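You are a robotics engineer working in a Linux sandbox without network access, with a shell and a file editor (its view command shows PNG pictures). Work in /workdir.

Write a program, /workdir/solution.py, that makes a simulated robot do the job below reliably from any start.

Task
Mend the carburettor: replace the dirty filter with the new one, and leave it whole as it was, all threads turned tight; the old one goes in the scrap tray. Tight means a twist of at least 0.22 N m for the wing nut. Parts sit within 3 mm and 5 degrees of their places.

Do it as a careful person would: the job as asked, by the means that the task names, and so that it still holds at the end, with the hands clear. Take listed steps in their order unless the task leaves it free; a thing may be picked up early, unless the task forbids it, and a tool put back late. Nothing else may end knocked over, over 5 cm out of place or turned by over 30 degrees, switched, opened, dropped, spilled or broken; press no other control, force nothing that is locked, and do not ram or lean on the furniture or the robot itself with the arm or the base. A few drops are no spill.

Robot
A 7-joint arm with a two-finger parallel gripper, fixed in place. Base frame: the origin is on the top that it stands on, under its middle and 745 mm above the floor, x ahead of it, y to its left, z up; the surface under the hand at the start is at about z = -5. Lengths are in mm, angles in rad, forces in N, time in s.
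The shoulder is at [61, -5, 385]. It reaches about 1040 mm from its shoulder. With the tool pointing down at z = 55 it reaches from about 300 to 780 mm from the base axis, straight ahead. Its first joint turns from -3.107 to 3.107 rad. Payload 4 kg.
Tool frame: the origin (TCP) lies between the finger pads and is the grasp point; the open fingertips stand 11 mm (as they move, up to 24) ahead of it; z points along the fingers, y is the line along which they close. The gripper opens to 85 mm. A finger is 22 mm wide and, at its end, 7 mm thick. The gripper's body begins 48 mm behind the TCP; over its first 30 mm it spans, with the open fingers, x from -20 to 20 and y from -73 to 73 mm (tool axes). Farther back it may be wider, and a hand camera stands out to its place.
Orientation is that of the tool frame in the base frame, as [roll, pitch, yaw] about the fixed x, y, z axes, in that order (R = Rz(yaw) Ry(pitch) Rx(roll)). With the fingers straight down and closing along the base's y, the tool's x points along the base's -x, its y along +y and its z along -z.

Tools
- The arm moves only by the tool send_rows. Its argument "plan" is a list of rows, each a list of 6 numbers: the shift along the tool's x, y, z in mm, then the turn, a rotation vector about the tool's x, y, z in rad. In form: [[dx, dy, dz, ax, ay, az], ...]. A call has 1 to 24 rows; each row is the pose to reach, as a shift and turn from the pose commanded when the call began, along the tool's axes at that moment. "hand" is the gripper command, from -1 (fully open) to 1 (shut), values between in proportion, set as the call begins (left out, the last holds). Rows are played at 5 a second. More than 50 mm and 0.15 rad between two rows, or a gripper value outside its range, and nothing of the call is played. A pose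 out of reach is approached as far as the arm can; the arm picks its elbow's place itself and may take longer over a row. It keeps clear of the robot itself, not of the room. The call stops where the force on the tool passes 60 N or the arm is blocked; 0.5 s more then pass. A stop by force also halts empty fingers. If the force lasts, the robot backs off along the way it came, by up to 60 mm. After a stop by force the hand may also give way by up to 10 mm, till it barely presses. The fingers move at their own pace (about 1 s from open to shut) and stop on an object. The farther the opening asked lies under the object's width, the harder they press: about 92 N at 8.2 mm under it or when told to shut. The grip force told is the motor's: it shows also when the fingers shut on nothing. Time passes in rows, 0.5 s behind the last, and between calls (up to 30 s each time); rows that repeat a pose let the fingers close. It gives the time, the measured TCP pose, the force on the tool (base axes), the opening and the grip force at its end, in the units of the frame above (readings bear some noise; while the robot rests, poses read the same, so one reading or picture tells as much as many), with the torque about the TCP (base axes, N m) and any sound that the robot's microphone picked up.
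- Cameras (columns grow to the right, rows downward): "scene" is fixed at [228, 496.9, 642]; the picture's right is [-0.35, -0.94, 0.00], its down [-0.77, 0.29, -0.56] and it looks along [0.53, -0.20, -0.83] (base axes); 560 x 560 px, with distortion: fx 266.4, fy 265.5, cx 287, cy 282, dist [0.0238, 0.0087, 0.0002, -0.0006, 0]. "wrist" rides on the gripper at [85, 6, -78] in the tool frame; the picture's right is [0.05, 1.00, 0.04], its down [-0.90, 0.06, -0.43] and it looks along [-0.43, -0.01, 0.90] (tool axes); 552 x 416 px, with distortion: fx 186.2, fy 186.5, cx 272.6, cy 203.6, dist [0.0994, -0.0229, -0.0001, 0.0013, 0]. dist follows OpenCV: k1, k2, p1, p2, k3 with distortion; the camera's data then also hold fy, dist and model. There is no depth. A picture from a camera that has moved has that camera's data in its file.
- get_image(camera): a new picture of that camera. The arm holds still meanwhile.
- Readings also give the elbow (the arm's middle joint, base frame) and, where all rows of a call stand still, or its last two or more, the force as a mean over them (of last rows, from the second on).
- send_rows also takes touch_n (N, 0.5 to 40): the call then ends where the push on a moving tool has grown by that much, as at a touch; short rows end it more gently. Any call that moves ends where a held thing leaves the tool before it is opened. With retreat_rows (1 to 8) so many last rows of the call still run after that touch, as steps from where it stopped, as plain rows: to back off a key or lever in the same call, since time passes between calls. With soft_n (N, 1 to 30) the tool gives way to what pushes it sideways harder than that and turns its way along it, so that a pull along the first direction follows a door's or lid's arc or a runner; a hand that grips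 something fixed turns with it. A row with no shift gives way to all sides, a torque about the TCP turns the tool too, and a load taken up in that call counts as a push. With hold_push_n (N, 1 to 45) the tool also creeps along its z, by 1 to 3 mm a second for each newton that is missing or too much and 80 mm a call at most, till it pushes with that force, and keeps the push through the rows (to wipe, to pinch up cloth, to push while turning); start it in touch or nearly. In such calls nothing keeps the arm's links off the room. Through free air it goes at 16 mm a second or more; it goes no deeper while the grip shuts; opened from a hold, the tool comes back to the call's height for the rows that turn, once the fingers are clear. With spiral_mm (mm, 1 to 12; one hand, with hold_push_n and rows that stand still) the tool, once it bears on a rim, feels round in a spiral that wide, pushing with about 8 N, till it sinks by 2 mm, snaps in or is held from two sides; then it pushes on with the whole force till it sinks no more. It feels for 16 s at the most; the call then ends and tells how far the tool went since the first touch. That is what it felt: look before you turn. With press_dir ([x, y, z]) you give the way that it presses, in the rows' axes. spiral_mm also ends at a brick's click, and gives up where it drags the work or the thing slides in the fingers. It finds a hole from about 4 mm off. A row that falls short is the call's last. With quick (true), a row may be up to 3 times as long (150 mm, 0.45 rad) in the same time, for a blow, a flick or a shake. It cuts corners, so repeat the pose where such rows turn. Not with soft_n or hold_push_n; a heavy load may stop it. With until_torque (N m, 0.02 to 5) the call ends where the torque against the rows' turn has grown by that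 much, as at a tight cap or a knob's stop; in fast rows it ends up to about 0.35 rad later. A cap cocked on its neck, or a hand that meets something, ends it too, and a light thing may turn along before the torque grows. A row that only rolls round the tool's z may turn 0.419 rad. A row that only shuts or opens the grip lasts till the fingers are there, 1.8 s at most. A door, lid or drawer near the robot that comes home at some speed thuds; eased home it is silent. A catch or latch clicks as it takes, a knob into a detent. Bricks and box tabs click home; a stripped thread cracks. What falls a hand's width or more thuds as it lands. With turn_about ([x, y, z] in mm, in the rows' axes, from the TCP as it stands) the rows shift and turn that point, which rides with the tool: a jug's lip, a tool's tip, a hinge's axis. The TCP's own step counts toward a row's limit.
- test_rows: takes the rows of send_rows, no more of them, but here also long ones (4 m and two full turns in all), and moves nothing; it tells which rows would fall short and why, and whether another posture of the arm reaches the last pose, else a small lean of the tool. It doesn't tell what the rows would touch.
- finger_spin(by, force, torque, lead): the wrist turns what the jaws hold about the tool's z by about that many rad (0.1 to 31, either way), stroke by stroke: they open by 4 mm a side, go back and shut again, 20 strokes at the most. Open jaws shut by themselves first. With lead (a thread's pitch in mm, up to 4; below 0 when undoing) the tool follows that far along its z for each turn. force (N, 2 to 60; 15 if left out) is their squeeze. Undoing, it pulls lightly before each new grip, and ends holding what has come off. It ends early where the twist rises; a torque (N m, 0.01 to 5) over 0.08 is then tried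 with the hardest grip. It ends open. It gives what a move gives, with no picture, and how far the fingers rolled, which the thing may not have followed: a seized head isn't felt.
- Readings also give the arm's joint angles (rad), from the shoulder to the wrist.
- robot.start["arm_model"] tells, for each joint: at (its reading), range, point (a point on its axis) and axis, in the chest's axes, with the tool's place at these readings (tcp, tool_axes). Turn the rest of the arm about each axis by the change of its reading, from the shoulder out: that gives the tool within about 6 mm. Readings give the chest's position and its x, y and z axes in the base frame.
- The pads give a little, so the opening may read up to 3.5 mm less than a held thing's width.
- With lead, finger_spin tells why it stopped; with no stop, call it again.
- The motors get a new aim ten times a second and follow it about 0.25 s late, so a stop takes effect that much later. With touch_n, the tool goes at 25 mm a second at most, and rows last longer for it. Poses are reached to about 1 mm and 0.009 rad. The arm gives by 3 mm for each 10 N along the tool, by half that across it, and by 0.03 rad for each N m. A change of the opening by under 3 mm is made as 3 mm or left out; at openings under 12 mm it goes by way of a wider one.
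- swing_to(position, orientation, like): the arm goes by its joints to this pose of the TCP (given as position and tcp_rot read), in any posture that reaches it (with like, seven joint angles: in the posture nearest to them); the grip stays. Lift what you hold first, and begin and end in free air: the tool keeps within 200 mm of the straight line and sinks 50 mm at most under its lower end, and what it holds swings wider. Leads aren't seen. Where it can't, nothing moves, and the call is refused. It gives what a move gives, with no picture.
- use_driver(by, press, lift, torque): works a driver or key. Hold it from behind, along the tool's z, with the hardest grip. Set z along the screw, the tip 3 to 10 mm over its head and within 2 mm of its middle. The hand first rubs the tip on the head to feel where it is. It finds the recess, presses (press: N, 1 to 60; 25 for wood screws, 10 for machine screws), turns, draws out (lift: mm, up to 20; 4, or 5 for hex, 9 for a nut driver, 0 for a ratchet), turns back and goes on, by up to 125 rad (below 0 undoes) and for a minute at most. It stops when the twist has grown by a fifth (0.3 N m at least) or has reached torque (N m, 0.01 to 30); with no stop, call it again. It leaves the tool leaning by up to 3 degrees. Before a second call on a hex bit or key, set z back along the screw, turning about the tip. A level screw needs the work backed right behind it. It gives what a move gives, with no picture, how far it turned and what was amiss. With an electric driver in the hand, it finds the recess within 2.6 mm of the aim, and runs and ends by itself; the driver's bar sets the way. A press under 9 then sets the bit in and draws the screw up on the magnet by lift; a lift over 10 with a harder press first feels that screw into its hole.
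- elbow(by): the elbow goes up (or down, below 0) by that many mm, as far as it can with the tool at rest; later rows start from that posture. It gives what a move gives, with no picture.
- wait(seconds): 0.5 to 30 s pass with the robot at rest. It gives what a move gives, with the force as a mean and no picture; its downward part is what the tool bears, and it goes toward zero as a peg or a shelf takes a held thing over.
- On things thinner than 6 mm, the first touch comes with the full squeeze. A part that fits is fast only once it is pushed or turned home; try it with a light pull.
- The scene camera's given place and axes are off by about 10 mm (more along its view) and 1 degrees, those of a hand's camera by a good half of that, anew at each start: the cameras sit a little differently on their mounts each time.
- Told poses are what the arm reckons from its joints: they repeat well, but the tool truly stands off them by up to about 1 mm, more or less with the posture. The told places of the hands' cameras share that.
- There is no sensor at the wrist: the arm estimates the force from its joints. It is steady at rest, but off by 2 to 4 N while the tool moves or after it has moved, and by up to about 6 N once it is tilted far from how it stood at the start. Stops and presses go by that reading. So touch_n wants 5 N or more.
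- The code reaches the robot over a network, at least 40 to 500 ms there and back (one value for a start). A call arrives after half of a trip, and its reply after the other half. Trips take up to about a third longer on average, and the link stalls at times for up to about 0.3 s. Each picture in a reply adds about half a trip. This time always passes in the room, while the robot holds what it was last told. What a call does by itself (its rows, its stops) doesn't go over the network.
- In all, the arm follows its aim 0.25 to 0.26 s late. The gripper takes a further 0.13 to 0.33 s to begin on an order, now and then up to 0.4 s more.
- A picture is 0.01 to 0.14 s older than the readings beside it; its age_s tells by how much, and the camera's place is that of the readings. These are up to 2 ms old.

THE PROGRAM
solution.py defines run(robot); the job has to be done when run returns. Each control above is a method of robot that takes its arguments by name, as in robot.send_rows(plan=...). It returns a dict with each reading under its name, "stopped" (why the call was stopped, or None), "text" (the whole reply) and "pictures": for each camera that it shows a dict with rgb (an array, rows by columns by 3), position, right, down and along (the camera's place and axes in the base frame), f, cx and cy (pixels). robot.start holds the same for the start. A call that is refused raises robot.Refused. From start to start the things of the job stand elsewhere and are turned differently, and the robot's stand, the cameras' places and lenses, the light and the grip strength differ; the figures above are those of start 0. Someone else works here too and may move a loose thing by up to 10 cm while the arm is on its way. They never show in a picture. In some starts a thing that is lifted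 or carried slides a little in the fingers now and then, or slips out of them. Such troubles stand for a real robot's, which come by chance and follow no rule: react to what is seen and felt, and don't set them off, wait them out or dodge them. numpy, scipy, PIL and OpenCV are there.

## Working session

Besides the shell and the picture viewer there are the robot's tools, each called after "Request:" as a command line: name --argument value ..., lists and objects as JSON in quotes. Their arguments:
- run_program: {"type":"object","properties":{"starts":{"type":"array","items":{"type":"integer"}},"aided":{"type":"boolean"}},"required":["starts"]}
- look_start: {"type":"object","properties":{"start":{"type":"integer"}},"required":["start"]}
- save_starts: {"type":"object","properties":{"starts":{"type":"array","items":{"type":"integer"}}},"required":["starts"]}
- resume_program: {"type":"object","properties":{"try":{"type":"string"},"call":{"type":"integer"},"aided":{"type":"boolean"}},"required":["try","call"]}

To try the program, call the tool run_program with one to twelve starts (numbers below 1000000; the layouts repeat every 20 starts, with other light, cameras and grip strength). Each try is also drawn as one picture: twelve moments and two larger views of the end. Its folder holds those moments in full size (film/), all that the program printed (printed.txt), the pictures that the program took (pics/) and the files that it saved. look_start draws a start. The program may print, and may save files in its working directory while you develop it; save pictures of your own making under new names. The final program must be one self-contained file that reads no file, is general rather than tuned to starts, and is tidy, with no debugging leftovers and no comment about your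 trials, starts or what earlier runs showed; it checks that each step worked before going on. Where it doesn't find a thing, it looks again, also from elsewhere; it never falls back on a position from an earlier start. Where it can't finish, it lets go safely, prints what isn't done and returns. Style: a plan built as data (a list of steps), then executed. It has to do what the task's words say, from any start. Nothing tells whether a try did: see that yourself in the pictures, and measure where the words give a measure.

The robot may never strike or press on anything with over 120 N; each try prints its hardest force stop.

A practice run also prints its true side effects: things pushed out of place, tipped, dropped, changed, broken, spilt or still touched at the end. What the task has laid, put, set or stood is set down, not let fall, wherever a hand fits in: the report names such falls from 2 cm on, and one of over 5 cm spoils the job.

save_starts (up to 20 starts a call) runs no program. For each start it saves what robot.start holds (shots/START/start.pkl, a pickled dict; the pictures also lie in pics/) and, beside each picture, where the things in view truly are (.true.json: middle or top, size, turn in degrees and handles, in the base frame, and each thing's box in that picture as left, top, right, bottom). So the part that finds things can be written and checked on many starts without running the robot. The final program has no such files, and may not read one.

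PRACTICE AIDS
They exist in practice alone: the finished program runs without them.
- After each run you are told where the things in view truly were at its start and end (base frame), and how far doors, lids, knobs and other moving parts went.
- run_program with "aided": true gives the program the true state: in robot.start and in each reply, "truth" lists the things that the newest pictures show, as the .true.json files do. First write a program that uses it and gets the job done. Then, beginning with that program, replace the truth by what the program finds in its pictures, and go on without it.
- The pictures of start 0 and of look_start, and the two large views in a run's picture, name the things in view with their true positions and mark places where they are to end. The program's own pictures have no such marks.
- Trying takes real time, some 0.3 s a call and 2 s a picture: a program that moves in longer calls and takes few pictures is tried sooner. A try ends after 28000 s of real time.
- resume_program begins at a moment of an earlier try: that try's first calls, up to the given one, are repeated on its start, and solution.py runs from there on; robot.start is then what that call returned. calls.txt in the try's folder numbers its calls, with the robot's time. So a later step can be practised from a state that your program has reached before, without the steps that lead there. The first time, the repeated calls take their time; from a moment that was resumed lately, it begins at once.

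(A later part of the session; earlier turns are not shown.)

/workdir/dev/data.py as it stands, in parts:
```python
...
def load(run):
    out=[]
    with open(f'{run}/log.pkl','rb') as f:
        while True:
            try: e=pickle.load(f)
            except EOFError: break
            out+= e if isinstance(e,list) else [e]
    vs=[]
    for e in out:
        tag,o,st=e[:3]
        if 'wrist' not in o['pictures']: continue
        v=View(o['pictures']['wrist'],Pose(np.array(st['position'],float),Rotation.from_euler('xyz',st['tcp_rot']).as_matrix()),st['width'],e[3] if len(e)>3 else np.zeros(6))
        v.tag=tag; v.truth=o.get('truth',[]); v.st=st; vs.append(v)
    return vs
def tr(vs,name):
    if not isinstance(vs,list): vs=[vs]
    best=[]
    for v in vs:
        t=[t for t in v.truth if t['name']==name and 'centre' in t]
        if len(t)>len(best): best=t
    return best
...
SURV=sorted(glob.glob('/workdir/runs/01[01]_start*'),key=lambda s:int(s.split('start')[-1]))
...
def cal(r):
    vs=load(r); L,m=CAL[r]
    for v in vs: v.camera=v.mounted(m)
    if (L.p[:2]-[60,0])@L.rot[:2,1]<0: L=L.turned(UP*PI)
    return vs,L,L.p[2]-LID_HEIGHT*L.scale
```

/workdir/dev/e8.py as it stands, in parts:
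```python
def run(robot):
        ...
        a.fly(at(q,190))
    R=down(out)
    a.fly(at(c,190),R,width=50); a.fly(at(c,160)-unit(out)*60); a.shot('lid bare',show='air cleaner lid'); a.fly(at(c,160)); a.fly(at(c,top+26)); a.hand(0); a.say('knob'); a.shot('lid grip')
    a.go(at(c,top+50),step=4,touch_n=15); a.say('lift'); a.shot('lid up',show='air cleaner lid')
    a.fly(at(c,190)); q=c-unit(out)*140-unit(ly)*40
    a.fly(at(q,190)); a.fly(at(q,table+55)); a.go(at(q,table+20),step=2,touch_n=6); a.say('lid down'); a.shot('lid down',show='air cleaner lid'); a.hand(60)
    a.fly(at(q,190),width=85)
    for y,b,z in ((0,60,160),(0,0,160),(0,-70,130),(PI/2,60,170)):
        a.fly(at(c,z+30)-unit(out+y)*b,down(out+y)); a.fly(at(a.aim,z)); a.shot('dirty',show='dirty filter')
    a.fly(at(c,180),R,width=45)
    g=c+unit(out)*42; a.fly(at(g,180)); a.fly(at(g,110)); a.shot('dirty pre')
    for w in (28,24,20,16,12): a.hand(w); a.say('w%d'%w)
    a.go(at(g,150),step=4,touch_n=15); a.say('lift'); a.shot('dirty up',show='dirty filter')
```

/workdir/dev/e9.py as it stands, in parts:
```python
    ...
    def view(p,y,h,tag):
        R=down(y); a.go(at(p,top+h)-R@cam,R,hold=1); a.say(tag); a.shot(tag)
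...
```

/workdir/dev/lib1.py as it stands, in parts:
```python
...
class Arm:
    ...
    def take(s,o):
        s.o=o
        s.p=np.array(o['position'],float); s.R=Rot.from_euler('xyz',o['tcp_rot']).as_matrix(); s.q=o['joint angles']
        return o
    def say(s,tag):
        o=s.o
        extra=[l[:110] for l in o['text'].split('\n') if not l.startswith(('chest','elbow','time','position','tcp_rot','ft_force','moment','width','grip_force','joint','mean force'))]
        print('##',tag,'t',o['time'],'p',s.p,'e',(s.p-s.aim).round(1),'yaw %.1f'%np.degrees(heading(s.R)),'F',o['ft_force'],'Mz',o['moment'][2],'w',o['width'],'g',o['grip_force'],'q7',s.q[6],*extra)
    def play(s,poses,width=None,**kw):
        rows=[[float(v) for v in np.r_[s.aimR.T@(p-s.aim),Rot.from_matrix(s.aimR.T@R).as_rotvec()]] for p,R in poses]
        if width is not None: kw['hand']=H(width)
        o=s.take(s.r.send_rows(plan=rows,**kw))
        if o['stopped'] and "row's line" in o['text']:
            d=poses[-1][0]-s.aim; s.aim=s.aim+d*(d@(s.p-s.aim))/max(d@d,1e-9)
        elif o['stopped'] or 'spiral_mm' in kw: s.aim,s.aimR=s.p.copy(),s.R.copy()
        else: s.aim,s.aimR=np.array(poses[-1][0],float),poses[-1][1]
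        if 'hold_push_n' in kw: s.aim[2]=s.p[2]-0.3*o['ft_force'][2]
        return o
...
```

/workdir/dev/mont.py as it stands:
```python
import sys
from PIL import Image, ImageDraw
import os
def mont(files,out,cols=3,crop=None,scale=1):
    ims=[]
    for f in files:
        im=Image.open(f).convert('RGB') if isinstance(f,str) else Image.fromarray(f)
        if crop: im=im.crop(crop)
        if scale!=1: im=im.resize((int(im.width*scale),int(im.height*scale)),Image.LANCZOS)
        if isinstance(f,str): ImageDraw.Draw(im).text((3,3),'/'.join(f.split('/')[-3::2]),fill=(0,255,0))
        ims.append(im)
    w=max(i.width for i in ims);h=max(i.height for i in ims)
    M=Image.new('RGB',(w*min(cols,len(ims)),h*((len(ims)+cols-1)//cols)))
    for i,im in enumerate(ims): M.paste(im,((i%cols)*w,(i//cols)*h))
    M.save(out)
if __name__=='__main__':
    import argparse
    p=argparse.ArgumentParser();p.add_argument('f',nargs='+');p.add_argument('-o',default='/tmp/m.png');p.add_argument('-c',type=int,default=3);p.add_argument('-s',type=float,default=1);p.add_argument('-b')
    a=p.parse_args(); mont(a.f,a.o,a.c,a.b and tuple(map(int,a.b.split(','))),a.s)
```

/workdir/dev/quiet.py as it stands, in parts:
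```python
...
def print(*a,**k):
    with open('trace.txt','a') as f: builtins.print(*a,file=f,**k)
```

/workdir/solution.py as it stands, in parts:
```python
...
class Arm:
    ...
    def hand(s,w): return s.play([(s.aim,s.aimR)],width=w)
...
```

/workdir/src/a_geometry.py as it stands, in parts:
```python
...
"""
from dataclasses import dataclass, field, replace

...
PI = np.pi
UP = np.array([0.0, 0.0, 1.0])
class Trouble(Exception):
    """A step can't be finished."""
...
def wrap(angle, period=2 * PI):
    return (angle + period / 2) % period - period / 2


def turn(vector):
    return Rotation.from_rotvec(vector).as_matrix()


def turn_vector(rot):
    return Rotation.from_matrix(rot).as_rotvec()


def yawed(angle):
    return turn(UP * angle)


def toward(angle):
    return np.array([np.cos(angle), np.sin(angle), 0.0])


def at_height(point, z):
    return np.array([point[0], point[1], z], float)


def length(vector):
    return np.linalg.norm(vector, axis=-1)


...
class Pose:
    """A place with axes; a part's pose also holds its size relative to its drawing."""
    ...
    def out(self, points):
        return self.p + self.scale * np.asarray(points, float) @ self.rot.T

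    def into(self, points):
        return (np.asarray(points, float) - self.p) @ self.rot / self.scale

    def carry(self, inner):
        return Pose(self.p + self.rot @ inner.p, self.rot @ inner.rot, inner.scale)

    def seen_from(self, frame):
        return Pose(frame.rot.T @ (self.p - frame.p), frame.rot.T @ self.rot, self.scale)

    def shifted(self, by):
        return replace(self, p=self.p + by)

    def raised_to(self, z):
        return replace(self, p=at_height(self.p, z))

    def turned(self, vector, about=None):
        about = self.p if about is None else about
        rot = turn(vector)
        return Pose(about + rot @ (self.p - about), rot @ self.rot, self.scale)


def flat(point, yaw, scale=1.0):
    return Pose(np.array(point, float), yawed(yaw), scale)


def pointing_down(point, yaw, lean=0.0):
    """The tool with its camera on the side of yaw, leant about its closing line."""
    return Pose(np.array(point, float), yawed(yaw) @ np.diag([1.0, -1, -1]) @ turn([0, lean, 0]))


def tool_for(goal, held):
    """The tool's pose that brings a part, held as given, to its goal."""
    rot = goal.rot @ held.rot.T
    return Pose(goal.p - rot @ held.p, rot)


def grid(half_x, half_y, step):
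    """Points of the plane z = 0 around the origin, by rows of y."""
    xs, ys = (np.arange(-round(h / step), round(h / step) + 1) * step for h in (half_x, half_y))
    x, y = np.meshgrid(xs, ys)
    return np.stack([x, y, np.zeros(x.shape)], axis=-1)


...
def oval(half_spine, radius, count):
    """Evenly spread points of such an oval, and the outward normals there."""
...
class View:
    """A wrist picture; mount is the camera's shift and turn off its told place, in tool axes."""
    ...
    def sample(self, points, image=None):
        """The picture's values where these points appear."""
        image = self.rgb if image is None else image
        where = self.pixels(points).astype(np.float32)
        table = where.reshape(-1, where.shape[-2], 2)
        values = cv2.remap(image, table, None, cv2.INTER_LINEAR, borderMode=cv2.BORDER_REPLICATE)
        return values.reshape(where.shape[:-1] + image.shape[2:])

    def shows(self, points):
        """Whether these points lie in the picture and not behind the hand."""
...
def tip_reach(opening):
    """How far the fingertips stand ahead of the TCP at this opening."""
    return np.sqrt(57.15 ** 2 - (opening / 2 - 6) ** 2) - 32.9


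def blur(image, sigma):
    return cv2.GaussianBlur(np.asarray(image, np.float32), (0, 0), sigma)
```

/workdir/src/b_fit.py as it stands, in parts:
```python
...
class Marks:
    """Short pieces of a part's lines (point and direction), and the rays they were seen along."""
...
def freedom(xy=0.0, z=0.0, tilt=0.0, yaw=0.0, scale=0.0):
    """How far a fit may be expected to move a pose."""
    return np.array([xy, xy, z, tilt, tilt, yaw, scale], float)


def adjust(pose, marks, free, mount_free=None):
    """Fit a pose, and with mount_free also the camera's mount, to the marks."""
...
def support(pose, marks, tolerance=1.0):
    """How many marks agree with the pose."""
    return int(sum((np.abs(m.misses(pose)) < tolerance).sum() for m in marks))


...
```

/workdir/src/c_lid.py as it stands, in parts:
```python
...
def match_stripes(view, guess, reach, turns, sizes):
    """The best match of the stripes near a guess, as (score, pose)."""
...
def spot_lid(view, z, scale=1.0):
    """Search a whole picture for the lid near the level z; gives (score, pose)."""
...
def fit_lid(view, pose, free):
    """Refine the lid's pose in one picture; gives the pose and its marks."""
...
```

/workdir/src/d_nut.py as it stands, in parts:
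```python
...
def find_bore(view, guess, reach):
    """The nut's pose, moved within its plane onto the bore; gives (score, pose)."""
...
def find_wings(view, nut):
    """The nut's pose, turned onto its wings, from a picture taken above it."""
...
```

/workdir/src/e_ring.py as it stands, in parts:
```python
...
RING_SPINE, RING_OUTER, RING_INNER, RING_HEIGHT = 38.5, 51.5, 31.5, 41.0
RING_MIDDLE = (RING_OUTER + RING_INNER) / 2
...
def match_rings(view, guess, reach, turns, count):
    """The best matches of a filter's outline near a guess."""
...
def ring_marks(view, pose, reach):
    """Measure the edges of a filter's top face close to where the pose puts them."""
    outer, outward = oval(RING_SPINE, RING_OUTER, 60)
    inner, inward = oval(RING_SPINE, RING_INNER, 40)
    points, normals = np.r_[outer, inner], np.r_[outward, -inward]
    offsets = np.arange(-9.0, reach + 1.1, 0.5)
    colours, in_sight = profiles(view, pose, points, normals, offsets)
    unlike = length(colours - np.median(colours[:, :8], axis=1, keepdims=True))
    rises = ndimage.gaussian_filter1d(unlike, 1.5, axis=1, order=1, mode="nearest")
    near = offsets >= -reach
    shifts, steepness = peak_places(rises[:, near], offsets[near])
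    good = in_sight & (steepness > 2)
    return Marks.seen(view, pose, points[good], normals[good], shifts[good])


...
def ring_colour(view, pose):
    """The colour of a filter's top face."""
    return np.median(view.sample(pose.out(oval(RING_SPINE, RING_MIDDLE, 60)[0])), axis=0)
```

```bash
cd /workdir && cat > src/f_bench.py <<'E'
# ---------------------------------------------------------------------------------- the bench

def tints(rgb):
    """Warmth and pinkness of colours, whatever their brightness."""
    red, green, blue = np.moveaxis(np.log(rgb + 3), -1, 0)
    return red - blue, red + blue - 2 * green


def opened(mask, size):
    disc = cv2.getStructuringElement(cv2.MORPH_ELLIPSE, (size, size))
    return cv2.morphologyEx(mask.astype(np.uint8), cv2.MORPH_OPEN, disc) > 0


def signed_distance(mask):
    return ndimage.distance_transform_edt(mask) - ndimage.distance_transform_edt(~mask)


class Bench:
    """The bench around the carburettor: its colour, where it is bare, and what else is on it."""
    STEP, HALF = 4.0, np.array([600.0, 440.0])

    def __init__(self, frame, views):
        self.frame, self.z = frame, frame.p[2]
        self.points = frame.out(grid(*self.HALF, self.STEP))
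        around = np.abs(length(self.points - frame.p) - 220) < 100
        seen = [(view.sample(self.points), view.shows(self.points)) for view in views]
        self.grey = np.percentile(tints(np.concatenate([c[s] for c, s in seen]))[0], 15)
        near = np.concatenate([c[s & around] for c, s in seen])
        self.warmth, self.pinkness = np.median(tints(near), axis=1)
        self.colour = np.median(near, axis=0)
        self.room = self.gap = None

    def compare(self, rgb):
        """Warmth from 0 (grey) to 1 (wood) and beyond, and pinkness above the wood's."""
        warmth, pinkness = tints(rgb)
        return (warmth - self.grey) / (self.warmth - self.grey), pinkness - self.pinkness

    def bare(self, view):
        warmth, pinkness = self.compare(view.sample(self.points, blur(view.rgb, 1.0)))
        wood = (warmth > 0.6) & (warmth < 2.0) & (np.abs(pinkness) < 0.2)
        return opened(wood & view.shows(self.points), 3)

    def chart(self, views, known):
        """Note how far each place is from the bench's edge and from things not in the list."""
        bare = np.any([self.bare(view) for view in views], axis=0)
        labels, _ = ndimage.label(bare)
        ground = bare & (np.bincount(labels.ravel())[labels] * self.STEP ** 2 > 20000)
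        outline = np.r_[np.argwhere(ground)[:, ::-1], self.cells(np.zeros((1, 3)))]
        inside = cv2.fillConvexPoly(np.zeros(bare.shape, np.uint8),
                                    cv2.convexHull(outline.astype(np.int32)), 1) > 0
        for thing in known:
            ground |= (thing.outside(self.points) < 10) & inside
        other = opened(inside & ~ground, 5)
        self.room = signed_distance(inside & ~other) * self.STEP
        self.gap = signed_distance(~other) * self.STEP

    def cells(self, points):
        return (self.frame.into(points)[..., :2] + self.HALF) / self.STEP

    def read(self, chart, points):
        cells = np.moveaxis(self.cells(points)[..., ::-1], -1, 0)
        return ndimage.map_coordinates(chart, cells, order=1, mode="nearest")

    def clearance(self, points):
        """Distance from the other things, taken to be the taller the farther in from their rim."""
        gap, height = self.read(self.gap, points), points[..., 2] - self.z
        return np.max([gap, (height - 55 + 1.5 * gap) / 1.8, height - 270], axis=0)


TRAY_HEIGHT, TRAY_FLOOR, TRAY_WALL = 30.0, 4.0, 4.0


def spot_tray(view, bench):
    """The red tray as (how well it fills its outline, pose of its rim, half sizes), or None."""
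    step, found = 2.0, []
    points = at_height(view.camera.p, bench.z + TRAY_HEIGHT) + grid(450, 450, step)
    warmth, pinkness = bench.compare(view.sample(points, blur(view.rgb, 1.0)))
    red = opened((warmth > 0.7) & (pinkness > 0.22) & view.shows(points), 13)
    for outline in cv2.findContours(red.astype(np.uint8), cv2.RETR_EXTERNAL,
                                    cv2.CHAIN_APPROX_SIMPLE)[0]:
        middle, sides, degrees = cv2.minAreaRect(outline)
        half = np.array([max(sides), min(sides)]) * step / 2
        if 95 < half[0] < 170 and 60 < half[1] < 120:
            yaw = np.radians(degrees) + (PI / 2 if sides[1] > sides[0] else 0)
            found.append((cv2.contourArea(outline) / np.prod(sides),
                          flat(points[0, 0] + np.r_[middle, 0] * step, yaw), half))
    return max(found, key=lambda f: f[0], default=None)


E
cat > src/g_arm.py <<'E'
# ---------------------------------------------------------------------------------- the arm

SHOULDER, WRIST_REACH, WRIST_BEHIND = np.array([60.0, 0.0, 385.0]), 715.0, 309.5
WIDE_OPEN = 85.0


def azimuth(point):
    return np.arctan2(point[..., 1] - SHOULDER[1], point[..., 0] - SHOULDER[0])


def within_reach(tool, shifts=np.zeros(3)):
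    """Whether the arm takes this pose with ease, after each of the shifts."""
    wrist = tool.out([0, 0, -WRIST_BEHIND]) + shifts
    stretch = length(wrist - SHOULDER)
    return (stretch < WRIST_REACH) & (stretch > 300) & (np.abs(wrap(tool.yaw - azimuth(wrist))) < 2.3)


def hand_points(opening):
    """Corners of the fingers, the gripper's body, the camera and the wrist, in tool axes."""
    tip, half = tip_reach(opening), opening / 2
    slabs = [(-11, 11, half, tip), (-11, 11, half + 8, tip), (-13, 13, half + 14, tip - 20),
             (-18, 18, half + 26, tip - 42), (-20, 20, 63 + 0.12 * opening, -50),
             (-38, 38, 63, -90), (65, 102, 48, -70), (65, 108, 48, -105), (65, 102, 16, -70),
             (-45, 45, 45, -150), (-45, 45, 45, -230)]
    return np.array([[x, side * y, z] for low, high, y, z in slabs
                     for x in (low, (low + high) / 2, high) for side in (-1, 1)])


class Arm:
    """Moves in base coordinates; aim follows the pose that the robot was last told."""

    def __init__(self, robot):
        self.robot = robot
        self.mount = np.zeros(6)
        self.note(robot.start)
        self.aim, self.asked = self.tool, WIDE_OPEN
        self.told_eye = self.tool.into(robot.start["pictures"]["wrist"]["position"])

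    def note(self, reply):
        self.tool = Pose(np.array(reply["position"], float),
                         Rotation.from_euler("xyz", reply["tcp_rot"]).as_matrix())
        self.opening, self.squeeze = reply["width"], reply["grip_force"]
        self.joints, self.twist = reply["joint angles"], reply["moment"][2]

    @property
    def eye(self):
        return self.told_eye + self.mount[:3]

    @property
    def gripping(self):
        return self.squeeze > 6 and self.opening > 1.5

    def look(self):
        picture = self.robot.get_image(camera="wrist")["pictures"]["wrist"]
        return View(picture, self.tool, self.opening, self.mount)

    def play(self, poses, opening=None, **options):
        """Send poses as rows; gives why the call was stopped, or None."""
        steps = [pose.seen_from(self.aim) for pose in poses]
        if opening is not None:
            self.asked = opening
            options["hand"] = float(1 - 2 * opening / WIDE_OPEN)
        reply = self.robot.send_rows(plan=[np.r_[s.p, turn_vector(s.rot)].tolist() for s in steps],
                                     **options)
        self.note(reply)
        if "row's line" in (reply["stopped"] or ""):
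            way = poses[-1].p - self.aim.p
            self.aim = self.aim.shifted(way * (way @ (self.tool.p - self.aim.p)) / (way @ way + 1e-9))
        elif reply["stopped"] or "out of reach" in reply["text"]:
            self.aim = self.tool
        else:
            self.aim = poses[-1]
        return reply["stopped"]

    def path(self, start, goal, step=40.0):
        """Poses on the straight way, rolling the way round that the last joint allows."""
        roll = wrap(goal.yaw - start.yaw)
        joint = self.joints[6] + roll - wrap(azimuth(goal.p) - azimuth(start.p))
        if abs(roll) > 0.2:
            roll += wrap(joint) - joint
        tip, way = turn_vector((yawed(roll) @ start.rot).T @ goal.rot), goal.p - start.p
        count = int(max(length(way) / step, (abs(roll) + length(tip)) / 0.14)) + 1
        return [Pose(start.p + way * share, yawed(roll * share) @ start.rot @ turn(tip * share))
                for share in np.arange(1, count + 1) / count]

    def glide(self, goal, step=40.0, **options):
        """Go straight to a pose; gives why it was stopped, or None."""
        poses = self.path(self.aim, goal, step) + [goal]
        for first in range(0, len(poses), 24):
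            stopped = self.play(poses[first:first + 24], **options)
            if stopped:
                return stopped
        return None

    def move(self, goal, step=40.0, **options):
        """Go straight to a pose through free air, and make up for drift of the aim."""
        stopped = self.glide(goal, step, **options)
        if not stopped and self.drift().any():
            stopped = self.play([goal])
        if not stopped and self.drift().any():
            drift = self.drift()
            self.aim = self.aim.shifted(drift[:3]).turned(drift[3:])
            stopped = self.glide(goal, step)
        if stopped:
            raise Trouble(stopped)
        if length(self.tool.p - goal.p) > 15:
            raise Trouble("the arm falls short")

    def drift(self):
        """How far the tool stands off the aim, where that is more than the arm's own steps."""
        error = np.r_[self.tool.p - self.aim.p, turn_vector(self.tool.rot @ self.aim.rot.T)]
        grain = np.repeat([0.4, 0.004], 3)
        return np.where(np.abs(error) > 2 * grain, error - np.sign(error) * grain, 0.0)

    def feel(self, z, force=6.0):
        """Go slowly up or down to a height; tells whether something stopped the tool."""
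        return bool(self.glide(self.aim.raised_to(z), 2.5, touch_n=force))

    def set_opening(self, opening):
        self.play([self.aim], opening)

    def roll(self, angle, rise=0.0, opening=None, pace=0.4, **options):
        """Turn about the vertical, after the fingers have gone to the opening."""
        count = int(abs(angle) / pace) + 1
        shares = np.arange(opening is None, count + 1) / count
        return self.play([self.aim.turned(UP * angle * s).shifted(UP * rise * s) for s in shares],
                         opening, **options)

    def unwind(self):
        """Leave a posture in which the first joint faces backward, close to its end."""
        heading = float(azimuth(self.tool.p))
        if abs(wrap(self.joints[0] - heading)) > PI / 2:
            with suppress(self.robot.Refused):
                self.note(self.robot.swing_to(
                    position=self.aim.p.tolist(),
                    orientation=Rotation.from_matrix(self.aim.rot).as_euler("xyz").tolist(),
                    like=[heading, 0.5, 0.0, 1.5, 0.0, 1.0, 0.0]))
                self.aim = self.tool


E
sed -i 's/^from dataclasses import dataclass, field, replace/from contextlib import suppress\nfrom dataclasses import dataclass, field, replace\nfrom itertools import product/' src/a_geometry.py
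cat > /tmp/r.py <<'E'
import sys,time; sys.path.insert(0,'/workdir/dev')
from data import *
for r in SURV:
    vs,L,T=cal(r)
    B=Bench(flat(at_height(L.p,T),L.yaw),vs[1:4])
    t=tr(vs,'scrap tray')[0]
    print(r[-7:],'%.2f %.2f %.2f'%(B.grey,B.warmth,B.pinkness),B.colour.round(),end=' ')
    for v in vs[2:4]:
        f=spot_tray(v,B)
        if f: print('| %.2f'%f[0],(f[1].p-t['centre'])[:2].round(1),'%.1f'%np.degrees(wrap(f[1].yaw-np.radians(t['yaw']),PI)),(f[2]*2-t['size'][:2]).round(),end='')
    t=tr(vs,'new filter')[0]; p=flat(at_height(t['centre'],T+41),np.radians(t['yaw']),L.scale)
    c=ring_colour(vs[1],p); print(' ring',np.array(B.compare(c)),'%.2f'%(c[0]/B.colour[0]))
E
python3 /tmp/r.py
```

```text
_start1 0.06 0.27 0.01 [151. 122. 108.] | 0.94 [ 0.9 -5. ] -0.1 [17.  6.]| 0.97 [0.7 0.3] -0.3 [6. 7.] ring [3.23 0.09] 1.35
_start2 -0.07 0.24 -0.16 [165. 150. 128.] | 0.97 [ 3.  -3.7] 0.0 [12.  4.]| 0.97 [ 0.3 -0.3] 0.3 [5. 4.] ring [ 2.4  -0.03] 1.34
_start4 -0.08 0.45 -0.30 [133. 119.  82.] | 0.97 [ 1.2 -2.5] -0.6 [15.  5.]| 0.97 [-0.2  1.6] -0.4 [6. 6.] ring [ 2.61 -0.05] 1.83
_start5 -0.07 0.20 0.03 [132. 117. 107.] | 0.95 [-1.7 -5.7] -0.8 [14.  8.]| 0.96 [-0.7 -1.5] -0.4 [6. 8.] ring [ 4.02 -0.13] 1.69
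_start6 -0.02 0.26 -0.01 [180. 157. 136.] | 0.95 [-3.5 -1.5] -0.2 [7. 6.]| 0.97 [-1.  -0.3] 0.1 [6. 4.] ring [ 2.65 -0.06] 1.42
_start7 0.03 0.34 -0.06 [178. 143. 126.] | 0.84 [ 0.5 -5.1] -0.0 [13.  5.]| 0.96 [ 0.6 -0. ] 0.1 [6. 6.] ring [2.33 0.  ] 1.36
_start8 0.12 0.59 -0.01 [189. 139. 110.] | 0.90 [ 2.  -3.4] -0.3 [11.  5.]| 0.96 [ 0.2 -0.6] 0.5 [5. 4.] ring [ 1.91 -0.11] 1.28
_start9 0.16 0.42 -0.08 [192. 163. 128.] | 0.73 [ 1.6 -7.7] 0.2 [14.  6.]| 0.97 [ 1.4 -2.4] 0.3 [6. 6.] ring [ 2.19 -0.21] 1.33
start10 -0.02 0.22 -0.24 [121. 118.  98.] | 0.98 [ 1.1 -6.8] -1.0 [9. 2.]| 0.97 [ 0.7 -0.1] 0.2 [1. 2.] ring [ 3.46 -0.05] 1.60
start11 -0.02 0.29 0.02 [167. 142. 128.] | 0.62 [ 2.5 -7.4] -0.3 [8. 2.]| 0.94 [ 2.1 -1.3] 0.5 [3. 4.] ring [ 2.81 -0.01] 1.53
start12 -0.01 0.42 -0.11 [148. 128. 101.] | 0.90 [ 2.3 -3.5] -0.5 [11.  4.]| 0.95 [ 1.1 -0.3] -0.1 [7. 5.] ring [2.35 0.03] 1.55
start13 -0.02 0.30 -0.12 [175. 168. 131.] | 0.94 [ 0.3 -3.7] 0.6 [4. 1.]| 0.96 [0.1 0.3] 0.5 [2. 2.] ring [ 2.85 -0.07] 1.44
start14 0.21 0.46 -0.16 [166. 136. 102.] | 0.77 [ 1.3 -6.5] 0.3 [8. 3.]| 0.96 [ 1.5 -0.3] -0.3 [1. 3.] ring [ 3.93 -0.07] 1.38
start15 0.11 0.48 0.18 [173. 122. 102.] | 0.94 [-1.8 -5.3] 0.4 [13.  6.]| 0.96 [-0.7 -0.7] 0.3 [6. 7.] ring [ 2.61 -0.17] 1.39
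start16 -0.01 0.41 -0.09 [183. 150. 118.] | 0.97 [ 4.2 -3. ] -0.2 [12.  4.]| 0.97 [-0.1  0.7] -0.0 [4. 4.] ring [ 1.79 -0.11] 1.39
start17 0.11 0.31 -0.03 [168. 147. 125.] | 0.80 [ 0.9 -3.1] -0.2 [15.  9.]| 0.96 [0.5 1.1] 0.1 [7. 7.] ring [ 3.24 -0.19] 1.52
start18 0.13 0.51 -0.09 [181. 152. 112.] | 0.87 [ 1.6 -9.3] -0.1 [11.  6.]| 0.96 [ 1.6 -1.7] 0.6 [3. 5.] ring [ 2.18 -0.05] 1.40
start19 -0.02 0.26 -0.17 [158. 147. 121.] | 0.96 [ 0.4 -4.8] 0.4 [12.  4.]| 0.96 [0.4 0.5] 0.3 [4. 4.] ring [ 3.11 -0.07] 1.55
```

```bash
cd /workdir && df -h . | tail -1 && cat > src/h_parts.py <<'E'
# ---------------------------------------------------------------------------------- things

LEANS = (0.0, 0.15, 0.3, 0.45, 0.6)


@dataclass(eq=False)
class Thing:
    """Something to keep clear of: a prism with rounded corners, hollow if it has a wall."""
    name: str
    pose: Pose
    half: tuple
    radius: float
    above: float = 0.0
    below: float = 0.0
    wall: float = np.inf

    def outside(self, points):
        """Level distance from its outline."""
        pose = self.pose
        beyond = np.abs(flat(pose.p, pose.yaw, pose.scale).into(points)[..., :2]) - self.half
        core = length(np.maximum(beyond, 0)) + np.minimum(beyond.max(axis=-1), 0)
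        return (core - self.radius) * pose.scale

    def clearance(self, points):
        gap, pose = self.outside(points), self.pose
        top = pose.p[2] + (self.above + np.sin(pose.tilt) * (self.half[0] + self.radius)) * pose.scale
        return np.max([gap, -gap - self.wall * pose.scale, points[..., 2] - top], axis=0)

    def foot(self):
        return oval(self.half[0], self.radius, 20)[0] - UP * self.below


class Part(Thing):
    """A thing to be handled.

    grips() gives the tool's poses on it with their costs, spot() its rough poses in a whole
    picture, measure() its exact pose from above and track() its pose between the fingers.
    """
    width = open_to = shut_to = view_height = hover = None

    def track(self, view, guess):
        return self.measure(view, guess)

    def levels(self, scene):
        """The heights at which to search for it."""
        lying = scene.bench.z + self.below * self.pose.scale
        return [self.pose.p[2]] + [lying] * bool(abs(self.pose.p[2] - lying) > 8)


class Lid(Part):
    def __init__(self, pose):
        super().__init__("lid", pose, (LID_SPINE, 0), LID_RADIUS, KNOB_HEIGHT + 2, LID_SKIRT)
        self.width, self.open_to, self.shut_to = 2 * KNOB_HALF[0] * pose.scale, 54.0, 0.0
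        self.view_height, self.hover = 170.0, 16.0

    def grips(self):
        for yaw, lean in product((PI / 2, -PI / 2), LEANS[:4]):
            tips = pointing_down(UP * (2.5 + 11 * np.sin(lean)), yaw, lean)
            yield replace(tips, p=tips.out([0, 0, -tip_reach(self.width)])), 30 * lean

    def spot(self, view, scene):
        for z in self.levels(scene):
            score, pose = spot_lid(view, z, self.pose.scale)
            if score > 0.45:
                yield pose

    def measure(self, view, guess):
        for pitch in (0.0, 0.12, -0.12, 0.25, -0.25):
            score, pose = match_stripes(view, guess.turned(guess.rot[:, 0] * pitch), 15,
                                        np.arange(-3, 4) * 0.02, (0.94, 0.97, 1.0, 1.03, 1.06))
            if score > 0.4:
                pose, marks = fit_lid(view, pose, freedom(10, 10, 0.1, 0.1))
                if support(pose, [marks]) > max(30, 0.85 * len(marks.points)):
                    return pose
        return None


class Filter(Part):
    def __init__(self, name, pose, new):
        super().__init__(name, pose, (RING_SPINE, 0), RING_OUTER, 2.0, RING_HEIGHT,
                         RING_OUTER - RING_INNER)
        self.new, self.width = new, self.wall * pose.scale
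        self.open_to, self.shut_to = self.width + 14, self.width - 4
        self.view_height, self.hover = 180.0, 14.0

    def grips(self):
        for side, slant, way, lean in product((1, -1), (0.0, 0.45, -0.45, 0.9, -0.9), (1, -1), LEANS):
            outward = side * (PI / 2 - slant)
            wall = toward(outward) * RING_MIDDLE + [np.sign(slant) * RING_SPINE, 0, 0]
            yield (pointing_down(wall * self.pose.scale, outward + way * PI / 2, lean),
                   30 * lean + 25 * abs(slant))

    def has_colour(self, view, pose, bench):
        colours = view.sample(pose.out(oval(RING_SPINE, RING_MIDDLE, 60)[0]))
        bright = colours[:, 0] > bench.colour[0] * 1.05
        return np.mean((bench.compare(colours)[0] > 1.2) & (bright == self.new)) > 0.55

    def spot(self, view, scene):
        for z in self.levels(scene):
            below = flat(at_height(view.camera.p, z), 0.0, self.pose.scale)
            for pose in match_rings(view, below, 0.9 * (view.camera.p[2] - z),
                                    np.arange(30) * PI / 30, 5):
                if self.has_colour(view, pose, scene.bench):
                    yield pose
                    break

    def measure(self, view, guess):
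        fits = []
        for slide, pitch in product((0, 9, -9), (0.0, 0.12, -0.12)):
            start = guess.turned(guess.rot[:, 1] * pitch).shifted(guess.rot[:, 0] * slide)
            fits.append(fit_ring(view, start, freedom(10, 10, 0.1, 0.1)))
            if fits[-1][0] > 0.9:
                break
        share, pose = max(fits, key=lambda f: f[0])
        return pose if share > 0.7 else None


class Nut(Part):
    def __init__(self, name, pose):
        super().__init__(name, pose, (0, 0), NUT_REACH, NUT_WING_RISE, NUT_HUB_HEIGHT)
        self.width, self.open_to, self.shut_to = 2 * NUT_HUB_RADIUS * pose.scale, 30.0, 0.0
        self.view_height, self.hover = 125.0, 8.0
        self.stud, self.threaded = pose.p, True

    def grips(self):
        for yaw in (0.0, PI):
            yield pointing_down(UP * (NUT_GRIP_HEIGHT - self.below * self.pose.scale), yaw), 0.0

    def spot(self, view, scene):
        places = grey_specks(view, scene.bench)
        others = [thing for thing in scene.things if thing is not self and isinstance(thing, Part)]
        for place in sorted(places, key=lambda p: length((p - self.pose.p)[:2]))[:3]:
            if all(thing.outside(place) > 0 for thing in others):
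                yield flat(place, 0.0, self.pose.scale).raised_to(self.levels(scene)[-1])

    def measure(self, view, guess):
        bore, pose = find_bore(view, guess, 8)
        wings, pose = find_wings(view, pose)
        return pose if bore > 0.12 and wings > 0.12 else None

    def track(self, view, guess):
        bore, pose = find_bore(view, guess, 8)
        return pose if bore > 0.12 else None


# ---------------------------------------------------------------------------------- the scene

@dataclass
class Places:
    """Places for a part: one pose, the shifts that lead to each place, and the merit of each."""
    pose: Pose
    shifts: np.ndarray = field(default_factory=lambda: np.zeros((1, 3)))
    merits: np.ndarray = field(default_factory=lambda: np.zeros(1))


class Scene:
    """What stands where, and where the hand and the parts fit."""

    def __init__(self, bench, things):
        self.bench, self.things = bench, things

    def clearance(self, points, ignore=None):
        """The least distance of each set of points from everything."""
        gaps = [thing.clearance(points) for thing in self.things if thing is not ignore]
        return np.min(gaps + [self.bench.clearance(points)], axis=(0, -1))

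    def ease(self, part, tool, shifts):
        """The room around the hand at a part, as far as it matters; -inf where there is none."""
        lifted = tool.raised_to(self.bench.z + 210)
        reached = within_reach(tool, shifts) & within_reach(lifted, shifts)
        room = np.zeros(len(shifts))
        if reached.any():
            points = tool.out(hand_points(part.open_to)) + shifts[reached, None]
            room[reached] = np.minimum(self.clearance(points, part), 25)
        return np.where(room > 1, 10 * np.sqrt(np.abs(room)), -np.inf)

    def handling(self, part, options):
        """The best way to grip a part and the best of the places to bring it to."""
        best = (-np.inf, None, None)
        for grip, cost in part.grips():
            at_start = self.ease(part, part.pose.carry(grip), np.zeros((1, 3)))[0] - cost
            for places in options if np.isfinite(at_start) else ():
                merits = at_start + places.merits + self.ease(part, places.pose.carry(grip),
                                                              places.shifts)
                if merits.max() > best[0]:
                    best = (merits.max(), grip, places.pose.shifted(places.shifts[merits.argmax()]))
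        if best[1] is None:
            raise Trouble(f"the hand has no room or reach for the {part.name}")
        return best[1:]

    def free_places(self, part):
        """Places on the bare bench for a part to wait."""
        bench, options = self.bench, []
        shifts = grid(360, 240, 12).reshape(-1, 3) @ bench.frame.rot.T
        for yaw in bench.frame.yaw + np.arange(16) * PI / 8:
            pose = flat(bench.frame.p + UP * part.below * part.pose.scale, yaw, part.pose.scale)
            feet = pose.out(np.r_[part.foot(), part.foot()[::2] / 2]) + shifts[:, None]
            margins = np.min([thing.outside(feet) for thing in self.things if thing is not part]
                             + [bench.read(bench.room, feet)], axis=(0, -1))
            merits = 10 * np.sqrt(np.clip(margins, 0, 40)) - 0.03 * length(shifts)
            chosen = [index for index in np.argsort(-merits)[:300] if margins[index] > 3]
            if chosen:
                options.append(Places(pose, shifts[chosen], merits[chosen]))
        return options

    def vantage(self, point, height, eye):
        """A pose of the open hand with its camera as nearly as can be that high over the point."""
        outward = azimuth(point)
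        choices = product((0, 25, 50, 90, 140), (0, 30, 60, 100, 150, 220, 300),
                          (0.0, 0.7, -0.7, 1.4, -1.4, 2.0, -2.0), (0.0, 0.2, 0.35))
        for lift, pull, swing, lean in sorted(choices, key=lambda c: np.abs(c) @ [1, 3, 20, 100]):
            camera = pointing_down(point + UP * (height + lift) - toward(outward) * pull,
                                   outward + swing, lean)
            tool = replace(camera, p=camera.out(-eye))
            if (within_reach(tool) and within_reach(tool.raised_to(self.bench.z + 210))
                    and self.clearance(tool.out(hand_points(WIDE_OPEN))) > 18):
                return tool
        raise Trouble("there is no place to look from")


E
cat > src/i_job.py <<'E'
# ---------------------------------------------------------------------------------- the job

PLATE_DEPTH, PLATE_LIP = 47.5, 6.0
STUD_RISE, STUD_RADIUS = 9.0, 3.0
THREAD_PITCH, THREAD_LENGTH = 1.0, 7.0
NUT_GRIP_HEIGHT, NUT_SWING_OPENING = 26.3, 44.0
TIGHT_TWIST = 0.7
HIGH_VIEW = 400.0


def apart(one, other):
    """How far two poses of a part are apart: level distance, height and angle."""
    return (length((one.p - other.p)[:2]), abs(one.p[2] - other.p[2]),
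            max(abs(wrap(one.yaw - other.yaw, PI)), length(one.rot[:, 2] - other.rot[:, 2])))


def agree(one, other, distance, height, angle):
    return all(np.less(apart(one, other), (distance, height, angle)))


class Job:
    def __init__(self, robot):
        self.arm = Arm(robot)
        self.scene = self.seat = self.lid = self.tray = self.dirty = self.new = None
        self.nuts = []
        self.load = self.held = None

    # ------------------------------------------------------------------------------ moving

    def travel(self, goal, descend=True):
        """Go up as far as needed, across, and gently down to a pose."""
        arm = self.arm
        points = hand_points(arm.opening)
        if self.load:
            points = np.r_[points, self.held.out(self.load.foot())]
        z = goal.p[2]
        while z < self.scene.bench.z + 340:
            way = arm.path(arm.aim.raised_to(max(z, arm.aim.p[2])), goal.raised_to(z), 12.0)
            if self.scene.clearance(np.vstack([pose.out(points) for pose in way]), self.load) > 16:
                break
            z += 10
        if z > arm.aim.p[2] + 1:
            arm.move(arm.aim.raised_to(z), 20.0)
        arm.move(goal.raised_to(z), 20.0 if self.load else 35.0)
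        if descend and z > goal.p[2]:
            arm.move(goal, 5.0, touch_n=12.0)

    def look_at(self, point, height):
        vantage = self.scene.vantage(point, height, self.arm.eye)
        self.travel(vantage)
        if self.arm.asked < WIDE_OPEN:
            self.arm.set_opening(WIDE_OPEN)
        return self.arm.look()

    def tour(self):
        """Places along the bench to look down on."""
        return [self.scene.bench.frame.out([x, y, 0])
                for x, y in ((-250, 30), (0, 90), (250, 30), (250, -120), (0, -120), (-250, -120))]

    # ------------------------------------------------------------------------------ handling

    def locate(self, part):
        """Find a part where it was last, or else around there, or else anywhere on the bench."""
        last = part.pose
        wider = [at_height(last.p, self.scene.bench.z)] + self.tour()
        for point, height in [(last.p, part.view_height)] + [(p, HIGH_VIEW) for p in wider]:
            view = self.look_at(point, height)
            pose = part.measure(view, last) if point is last.p else None
            for guess in part.spot(view, self.scene) if pose is None else ():
                part.pose = guess
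                pose = part.measure(self.look_at(guess.p, part.view_height), guess)
                part.pose = last
                if pose is not None:
                    break
            if pose is not None:
                if abs(wrap(pose.yaw - last.yaw)) > PI / 2:
                    pose = pose.turned(pose.rot[:, 2] * PI)
                part.pose = pose
                return
        raise Trouble(f"the {part.name} is nowhere to be seen")

    def pick_up(self, part, options):
        """Grip a part that was just located and lift it; gives the place chosen for it."""
        arm = self.arm
        if part.pose.tilt < 0.03:
            part.pose = flat(part.pose.p, part.pose.yaw, part.pose.scale)
        grip, goal = self.scene.handling(part, options)
        tool = part.pose.carry(grip)
        arm.set_opening(part.open_to)
        self.travel(tool.shifted(UP * 45))
        self.expect_in_place(part)
        if arm.feel(tool.p[2], 8.0) and arm.tool.p[2] > tool.p[2] + 2:
            raise Trouble(f"the fingers meet something at the {part.name}")
        self.expect_in_place(part)
        arm.set_opening(part.shut_to)
        if not arm.gripping or abs(arm.opening - part.width) > 5:
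            raise Trouble(f"the fingers miss the {part.name}")
        self.load, self.held = part, part.pose.seen_from(arm.tool)
        if arm.feel(tool.p[2] + part.hover + 6, 40.0):
            raise Trouble(f"the {part.name} doesn't come up")
        self.sense_load()
        return goal

    def expect_in_place(self, part):
        seen = part.track(self.arm.look(), part.pose)
        if seen is None or not agree(seen, part.pose, 3.5, 5.0, 0.07):
            raise Trouble(f"the {part.name} is no longer where it was")

    def sense_load(self):
        """See how the load sits in the fingers now."""
        arm, part = self.arm, self.load
        seen = part.track(arm.look(), arm.tool.carry(self.held)) if arm.gripping else None
        if seen is None:
            raise Trouble(f"the {part.name} isn't seen in the fingers")
        part.pose, self.held = seen, seen.seen_from(arm.tool)

    def bring_over(self, goal):
        """Hold the load just above its goal."""
        above = goal.shifted(UP * self.load.hover)
        self.travel(tool_for(above, self.held), descend=False)
        self.sense_load()
        self.arm.move(tool_for(above, self.held).raised_to(self.arm.aim.p[2]), 10.0)
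        for _ in range(4):
            self.arm.move(tool_for(above, self.held), 5.0, touch_n=10.0)
            self.sense_load()
            if agree(self.load.pose, above, 1.0, 3.0, 0.02):
                break

    def lower(self, goal, slack, forces=(6.0, 9.0)):
        """Lower the load till it bears, which must be at its goal's height."""
        z = tool_for(goal, self.held).p[2]
        for force in forces:
            self.arm.feel(z - 4 - 0.3 * force, force)
            if self.arm.tool.p[2] < z + slack:
                return
        raise Trouble(f"the {self.load.name} bears on something too soon")

    def release(self):
        arm, part = self.arm, self.load
        part.pose = arm.tool.carry(self.held)
        arm.set_opening(part.open_to)
        self.load = self.held = None
        arm.move(arm.aim.shifted(UP * 45), 10.0)

    def transfer(self, part, options, slack=3.0, forces=(6.0, 9.0)):
        goal = self.pick_up(part, options)
        self.bring_over(goal)
        self.lower(goal, slack, forces)
        self.release()

    def park_load(self):
        """Set what the hand holds down on the bare bench."""
        part = self.load
        grip = Pose(np.zeros(3)).seen_from(self.held)
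        merit, goal = self.scene.best_place(part, grip, self.scene.free_places(part))
        if not np.isfinite(merit):
            raise Trouble(f"there is no room for the {part.name}")
        self.bring_over(goal)
        self.lower(goal, 3.0)
        self.release()

    def let_go(self):
        """Free the hand without letting anything fall, and raise it."""
        arm = self.arm
        if self.load and arm.gripping:
            with suppress(Trouble):
                self.park_load()
        if self.load and arm.gripping:
            arm.feel(self.scene.bench.z + 20)
            self.release()
        elif self.load or arm.gripping:
            arm.set_opening(min(arm.opening + 14, WIDE_OPEN))
        self.load = self.held = None
        arm.glide(arm.aim.raised_to(max(arm.aim.p[2], 200.0)), 10.0)

    # ------------------------------------------------------------------------------ threads

    def grip_on_stud(self, nut, way):
        """Put the open fingers around a nut on its stud; gives the length of the first stroke."""
        arm = self.arm
        seen = nut.measure(self.look_at(nut.stud, nut.view_height), nut.pose)
        if seen is None or length((seen.p - nut.stud)[:2]) > 3:
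            nut.threaded = False
            raise Trouble(f"the {nut.name} isn't seen on its stud")
        end = azimuth(nut.stud) + way * PI / 2
        stroke = 0.6 + (way * (end - seen.yaw) - 0.6) % PI
        z = nut.pose.p[2] - nut.below * nut.pose.scale + NUT_GRIP_HEIGHT
        tool = pointing_down(at_height(nut.stud, z), end - way * stroke)
        arm.set_opening(NUT_SWING_OPENING)
        self.travel(tool.shifted(UP * 35))
        arm.move(tool, 4.0, touch_n=10.0)
        return stroke

    def stroke(self, nut, angle, rise, **options):
        """Shut the fingers on the nut's hub and turn it; tells whether its twist ended the turn."""
        stopped = self.arm.roll(angle, rise, nut.shut_to, **options)
        if stopped and "torque" not in stopped:
            raise Trouble(stopped)
        if not self.arm.gripping or abs(self.arm.opening - nut.width) > 5:
            raise Trouble(f"the fingers miss the {nut.name}")
        return bool(stopped)

    def swing_back(self, angle, z):
        self.arm.set_opening(NUT_SWING_OPENING)
        stopped = self.arm.roll(angle, z - self.arm.aim.p[2])
        if stopped:
            raise Trouble(stopped)

    def thread_holds(self):
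        """Try the gripped nut with a light pull."""
        arm, before = self.arm, self.arm.aim
        holds = arm.feel(before.p[2] + 8, 10.0) and arm.gripping
        if holds:
            arm.glide(before)
        return holds

    def unscrew(self, nut):
        arm = self.arm
        angle = self.grip_on_stud(nut, 1)
        for _ in range(24):
            run_out = nut.pose.p[2] - nut.stud[2]
            rise = THREAD_PITCH * angle / (2 * PI) * (run_out < THREAD_LENGTH)
            self.stroke(nut, angle, rise)
            nut.pose = flat(nut.pose.p + UP * rise, arm.tool.yaw, nut.pose.scale)
            held = nut.pose.seen_from(arm.tool)
            if run_out > 0.55 * THREAD_LENGTH and not self.thread_holds():
                nut.threaded, self.load, self.held = False, nut, held
                return
            angle = PI - 1e-3
            self.swing_back(-angle, arm.aim.p[2])
        raise Trouble(f"the {nut.name} doesn't come off")

    def start_thread(self, nut):
        """Set a nut on its stud and turn it on till the thread holds."""
        arm = self.arm
        self.locate(nut)
        on_tip = flat(nut.stud + UP * THREAD_LENGTH, azimuth(nut.stud) + PI / 2, nut.pose.scale)
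        self.pick_up(nut, [Places(on_tip)])
        if self.held.rot[0, 0] < 0:
            self.held = self.held.turned(UP * PI)
        for nudge in (0.0, 1.5, -1.5, 3.0, -3.0):
            goal = on_tip.shifted(on_tip.rot[:, 0] * nudge)
            self.bring_over(goal)
            self.lower(goal, 5.0)
            arm.glide(arm.aim.shifted(-UP * 1.2))
            stopped = arm.roll(-PI - 0.6, -0.6 * THREAD_PITCH, pace=0.14, about=nut.stud)
            if not stopped and self.thread_holds():
                nut.threaded, self.load, self.held = True, None, None
                nut.pose = on_tip.shifted(-UP * 0.6 * THREAD_PITCH)
                arm.set_opening(NUT_SWING_OPENING)
                arm.move(arm.aim.shifted(UP * 35), 10.0)
                return
        raise Trouble(f"the {nut.name} doesn't take the thread")

    def run_down(self, nut):
        """Turn a threaded nut down to the lid and tighten it."""
        arm = self.arm
        angle = self.grip_on_stud(nut, -1)
        for _ in range(24):
            run_out = nut.pose.p[2] - nut.stud[2]
            sink = min(THREAD_PITCH * angle / (2 * PI), run_out)
            start = arm.aim.yaw
            if self.stroke(nut, -angle, -sink, pace=0.4 if run_out > 1.6 else 0.14,
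                           until_torque=0.5) and self.tighten():
                break
            nut.pose = nut.pose.shifted(-UP * sink)
            angle += PI - 1e-3 - (start - arm.aim.yaw + 0.2) % (2 * PI) + 0.2
            self.swing_back(PI - 1e-3, self.seat.p[2] + run_out - sink + NUT_GRIP_HEIGHT)
        else:
            raise Trouble(f"the {nut.name} doesn't come tight")
        nut.pose = nut.pose.raised_to(nut.stud[2])
        arm.set_opening(NUT_SWING_OPENING)
        arm.move(arm.aim.shifted(UP * 35), 10.0)

    def tighten(self):
        """Turn on by small steps; tells whether the nut then resists firmly."""
        for _ in range(24):
            self.arm.roll(-0.03)
            if self.arm.twist > TIGHT_TWIST:
                return True
        return False

    # ------------------------------------------------------------------------------ the steps

    def find_carburettor(self):
        arm = self.arm
        heading = float(azimuth(arm.tool.p))
        arm.move(arm.aim.raised_to(max(arm.aim.p[2], 350.0)))
        for swing in (0.0, -0.6, 0.6, -1.2, 1.2):
            place = at_height(SHOULDER, 350.0) + toward(heading + swing) * 540
            arm.move(pointing_down(place, heading + swing, 0.2))
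            arm.unwind()
            score, self.seat = spot_lid(arm.look(), LID_HEIGHT)
            if score > 0.5:
                return
        raise Trouble("the carburettor is nowhere to be seen")

    def sight_lid(self, stations):
        """Marks of the lid from camera places (x, y, height in its axes, and a turn of the hand)."""
        marks = []
        for *place, swing in stations:
            camera = pointing_down(self.seat.out(place), azimuth(self.seat.p) + swing)
            tool = replace(camera, p=camera.out(-self.arm.eye))
            for _ in range(10):
                tool = tool.shifted(-toward(azimuth(tool.p)) * 10 * ~within_reach(tool))
            self.arm.move(tool)
            view = self.arm.look()
            score, pose = match_stripes(view, self.seat, 40, np.arange(-2, 3) * 0.02,
                                        np.arange(0.82, 1.19, 0.03))
            if score > 0.45:
                marks.append(fit_lid(view, pose, freedom(10, 10, 0.02, 0.1))[1])
        if len(marks) < len(stations) - 1:
            raise Trouble("the lid's stripes aren't seen clearly")
        return marks

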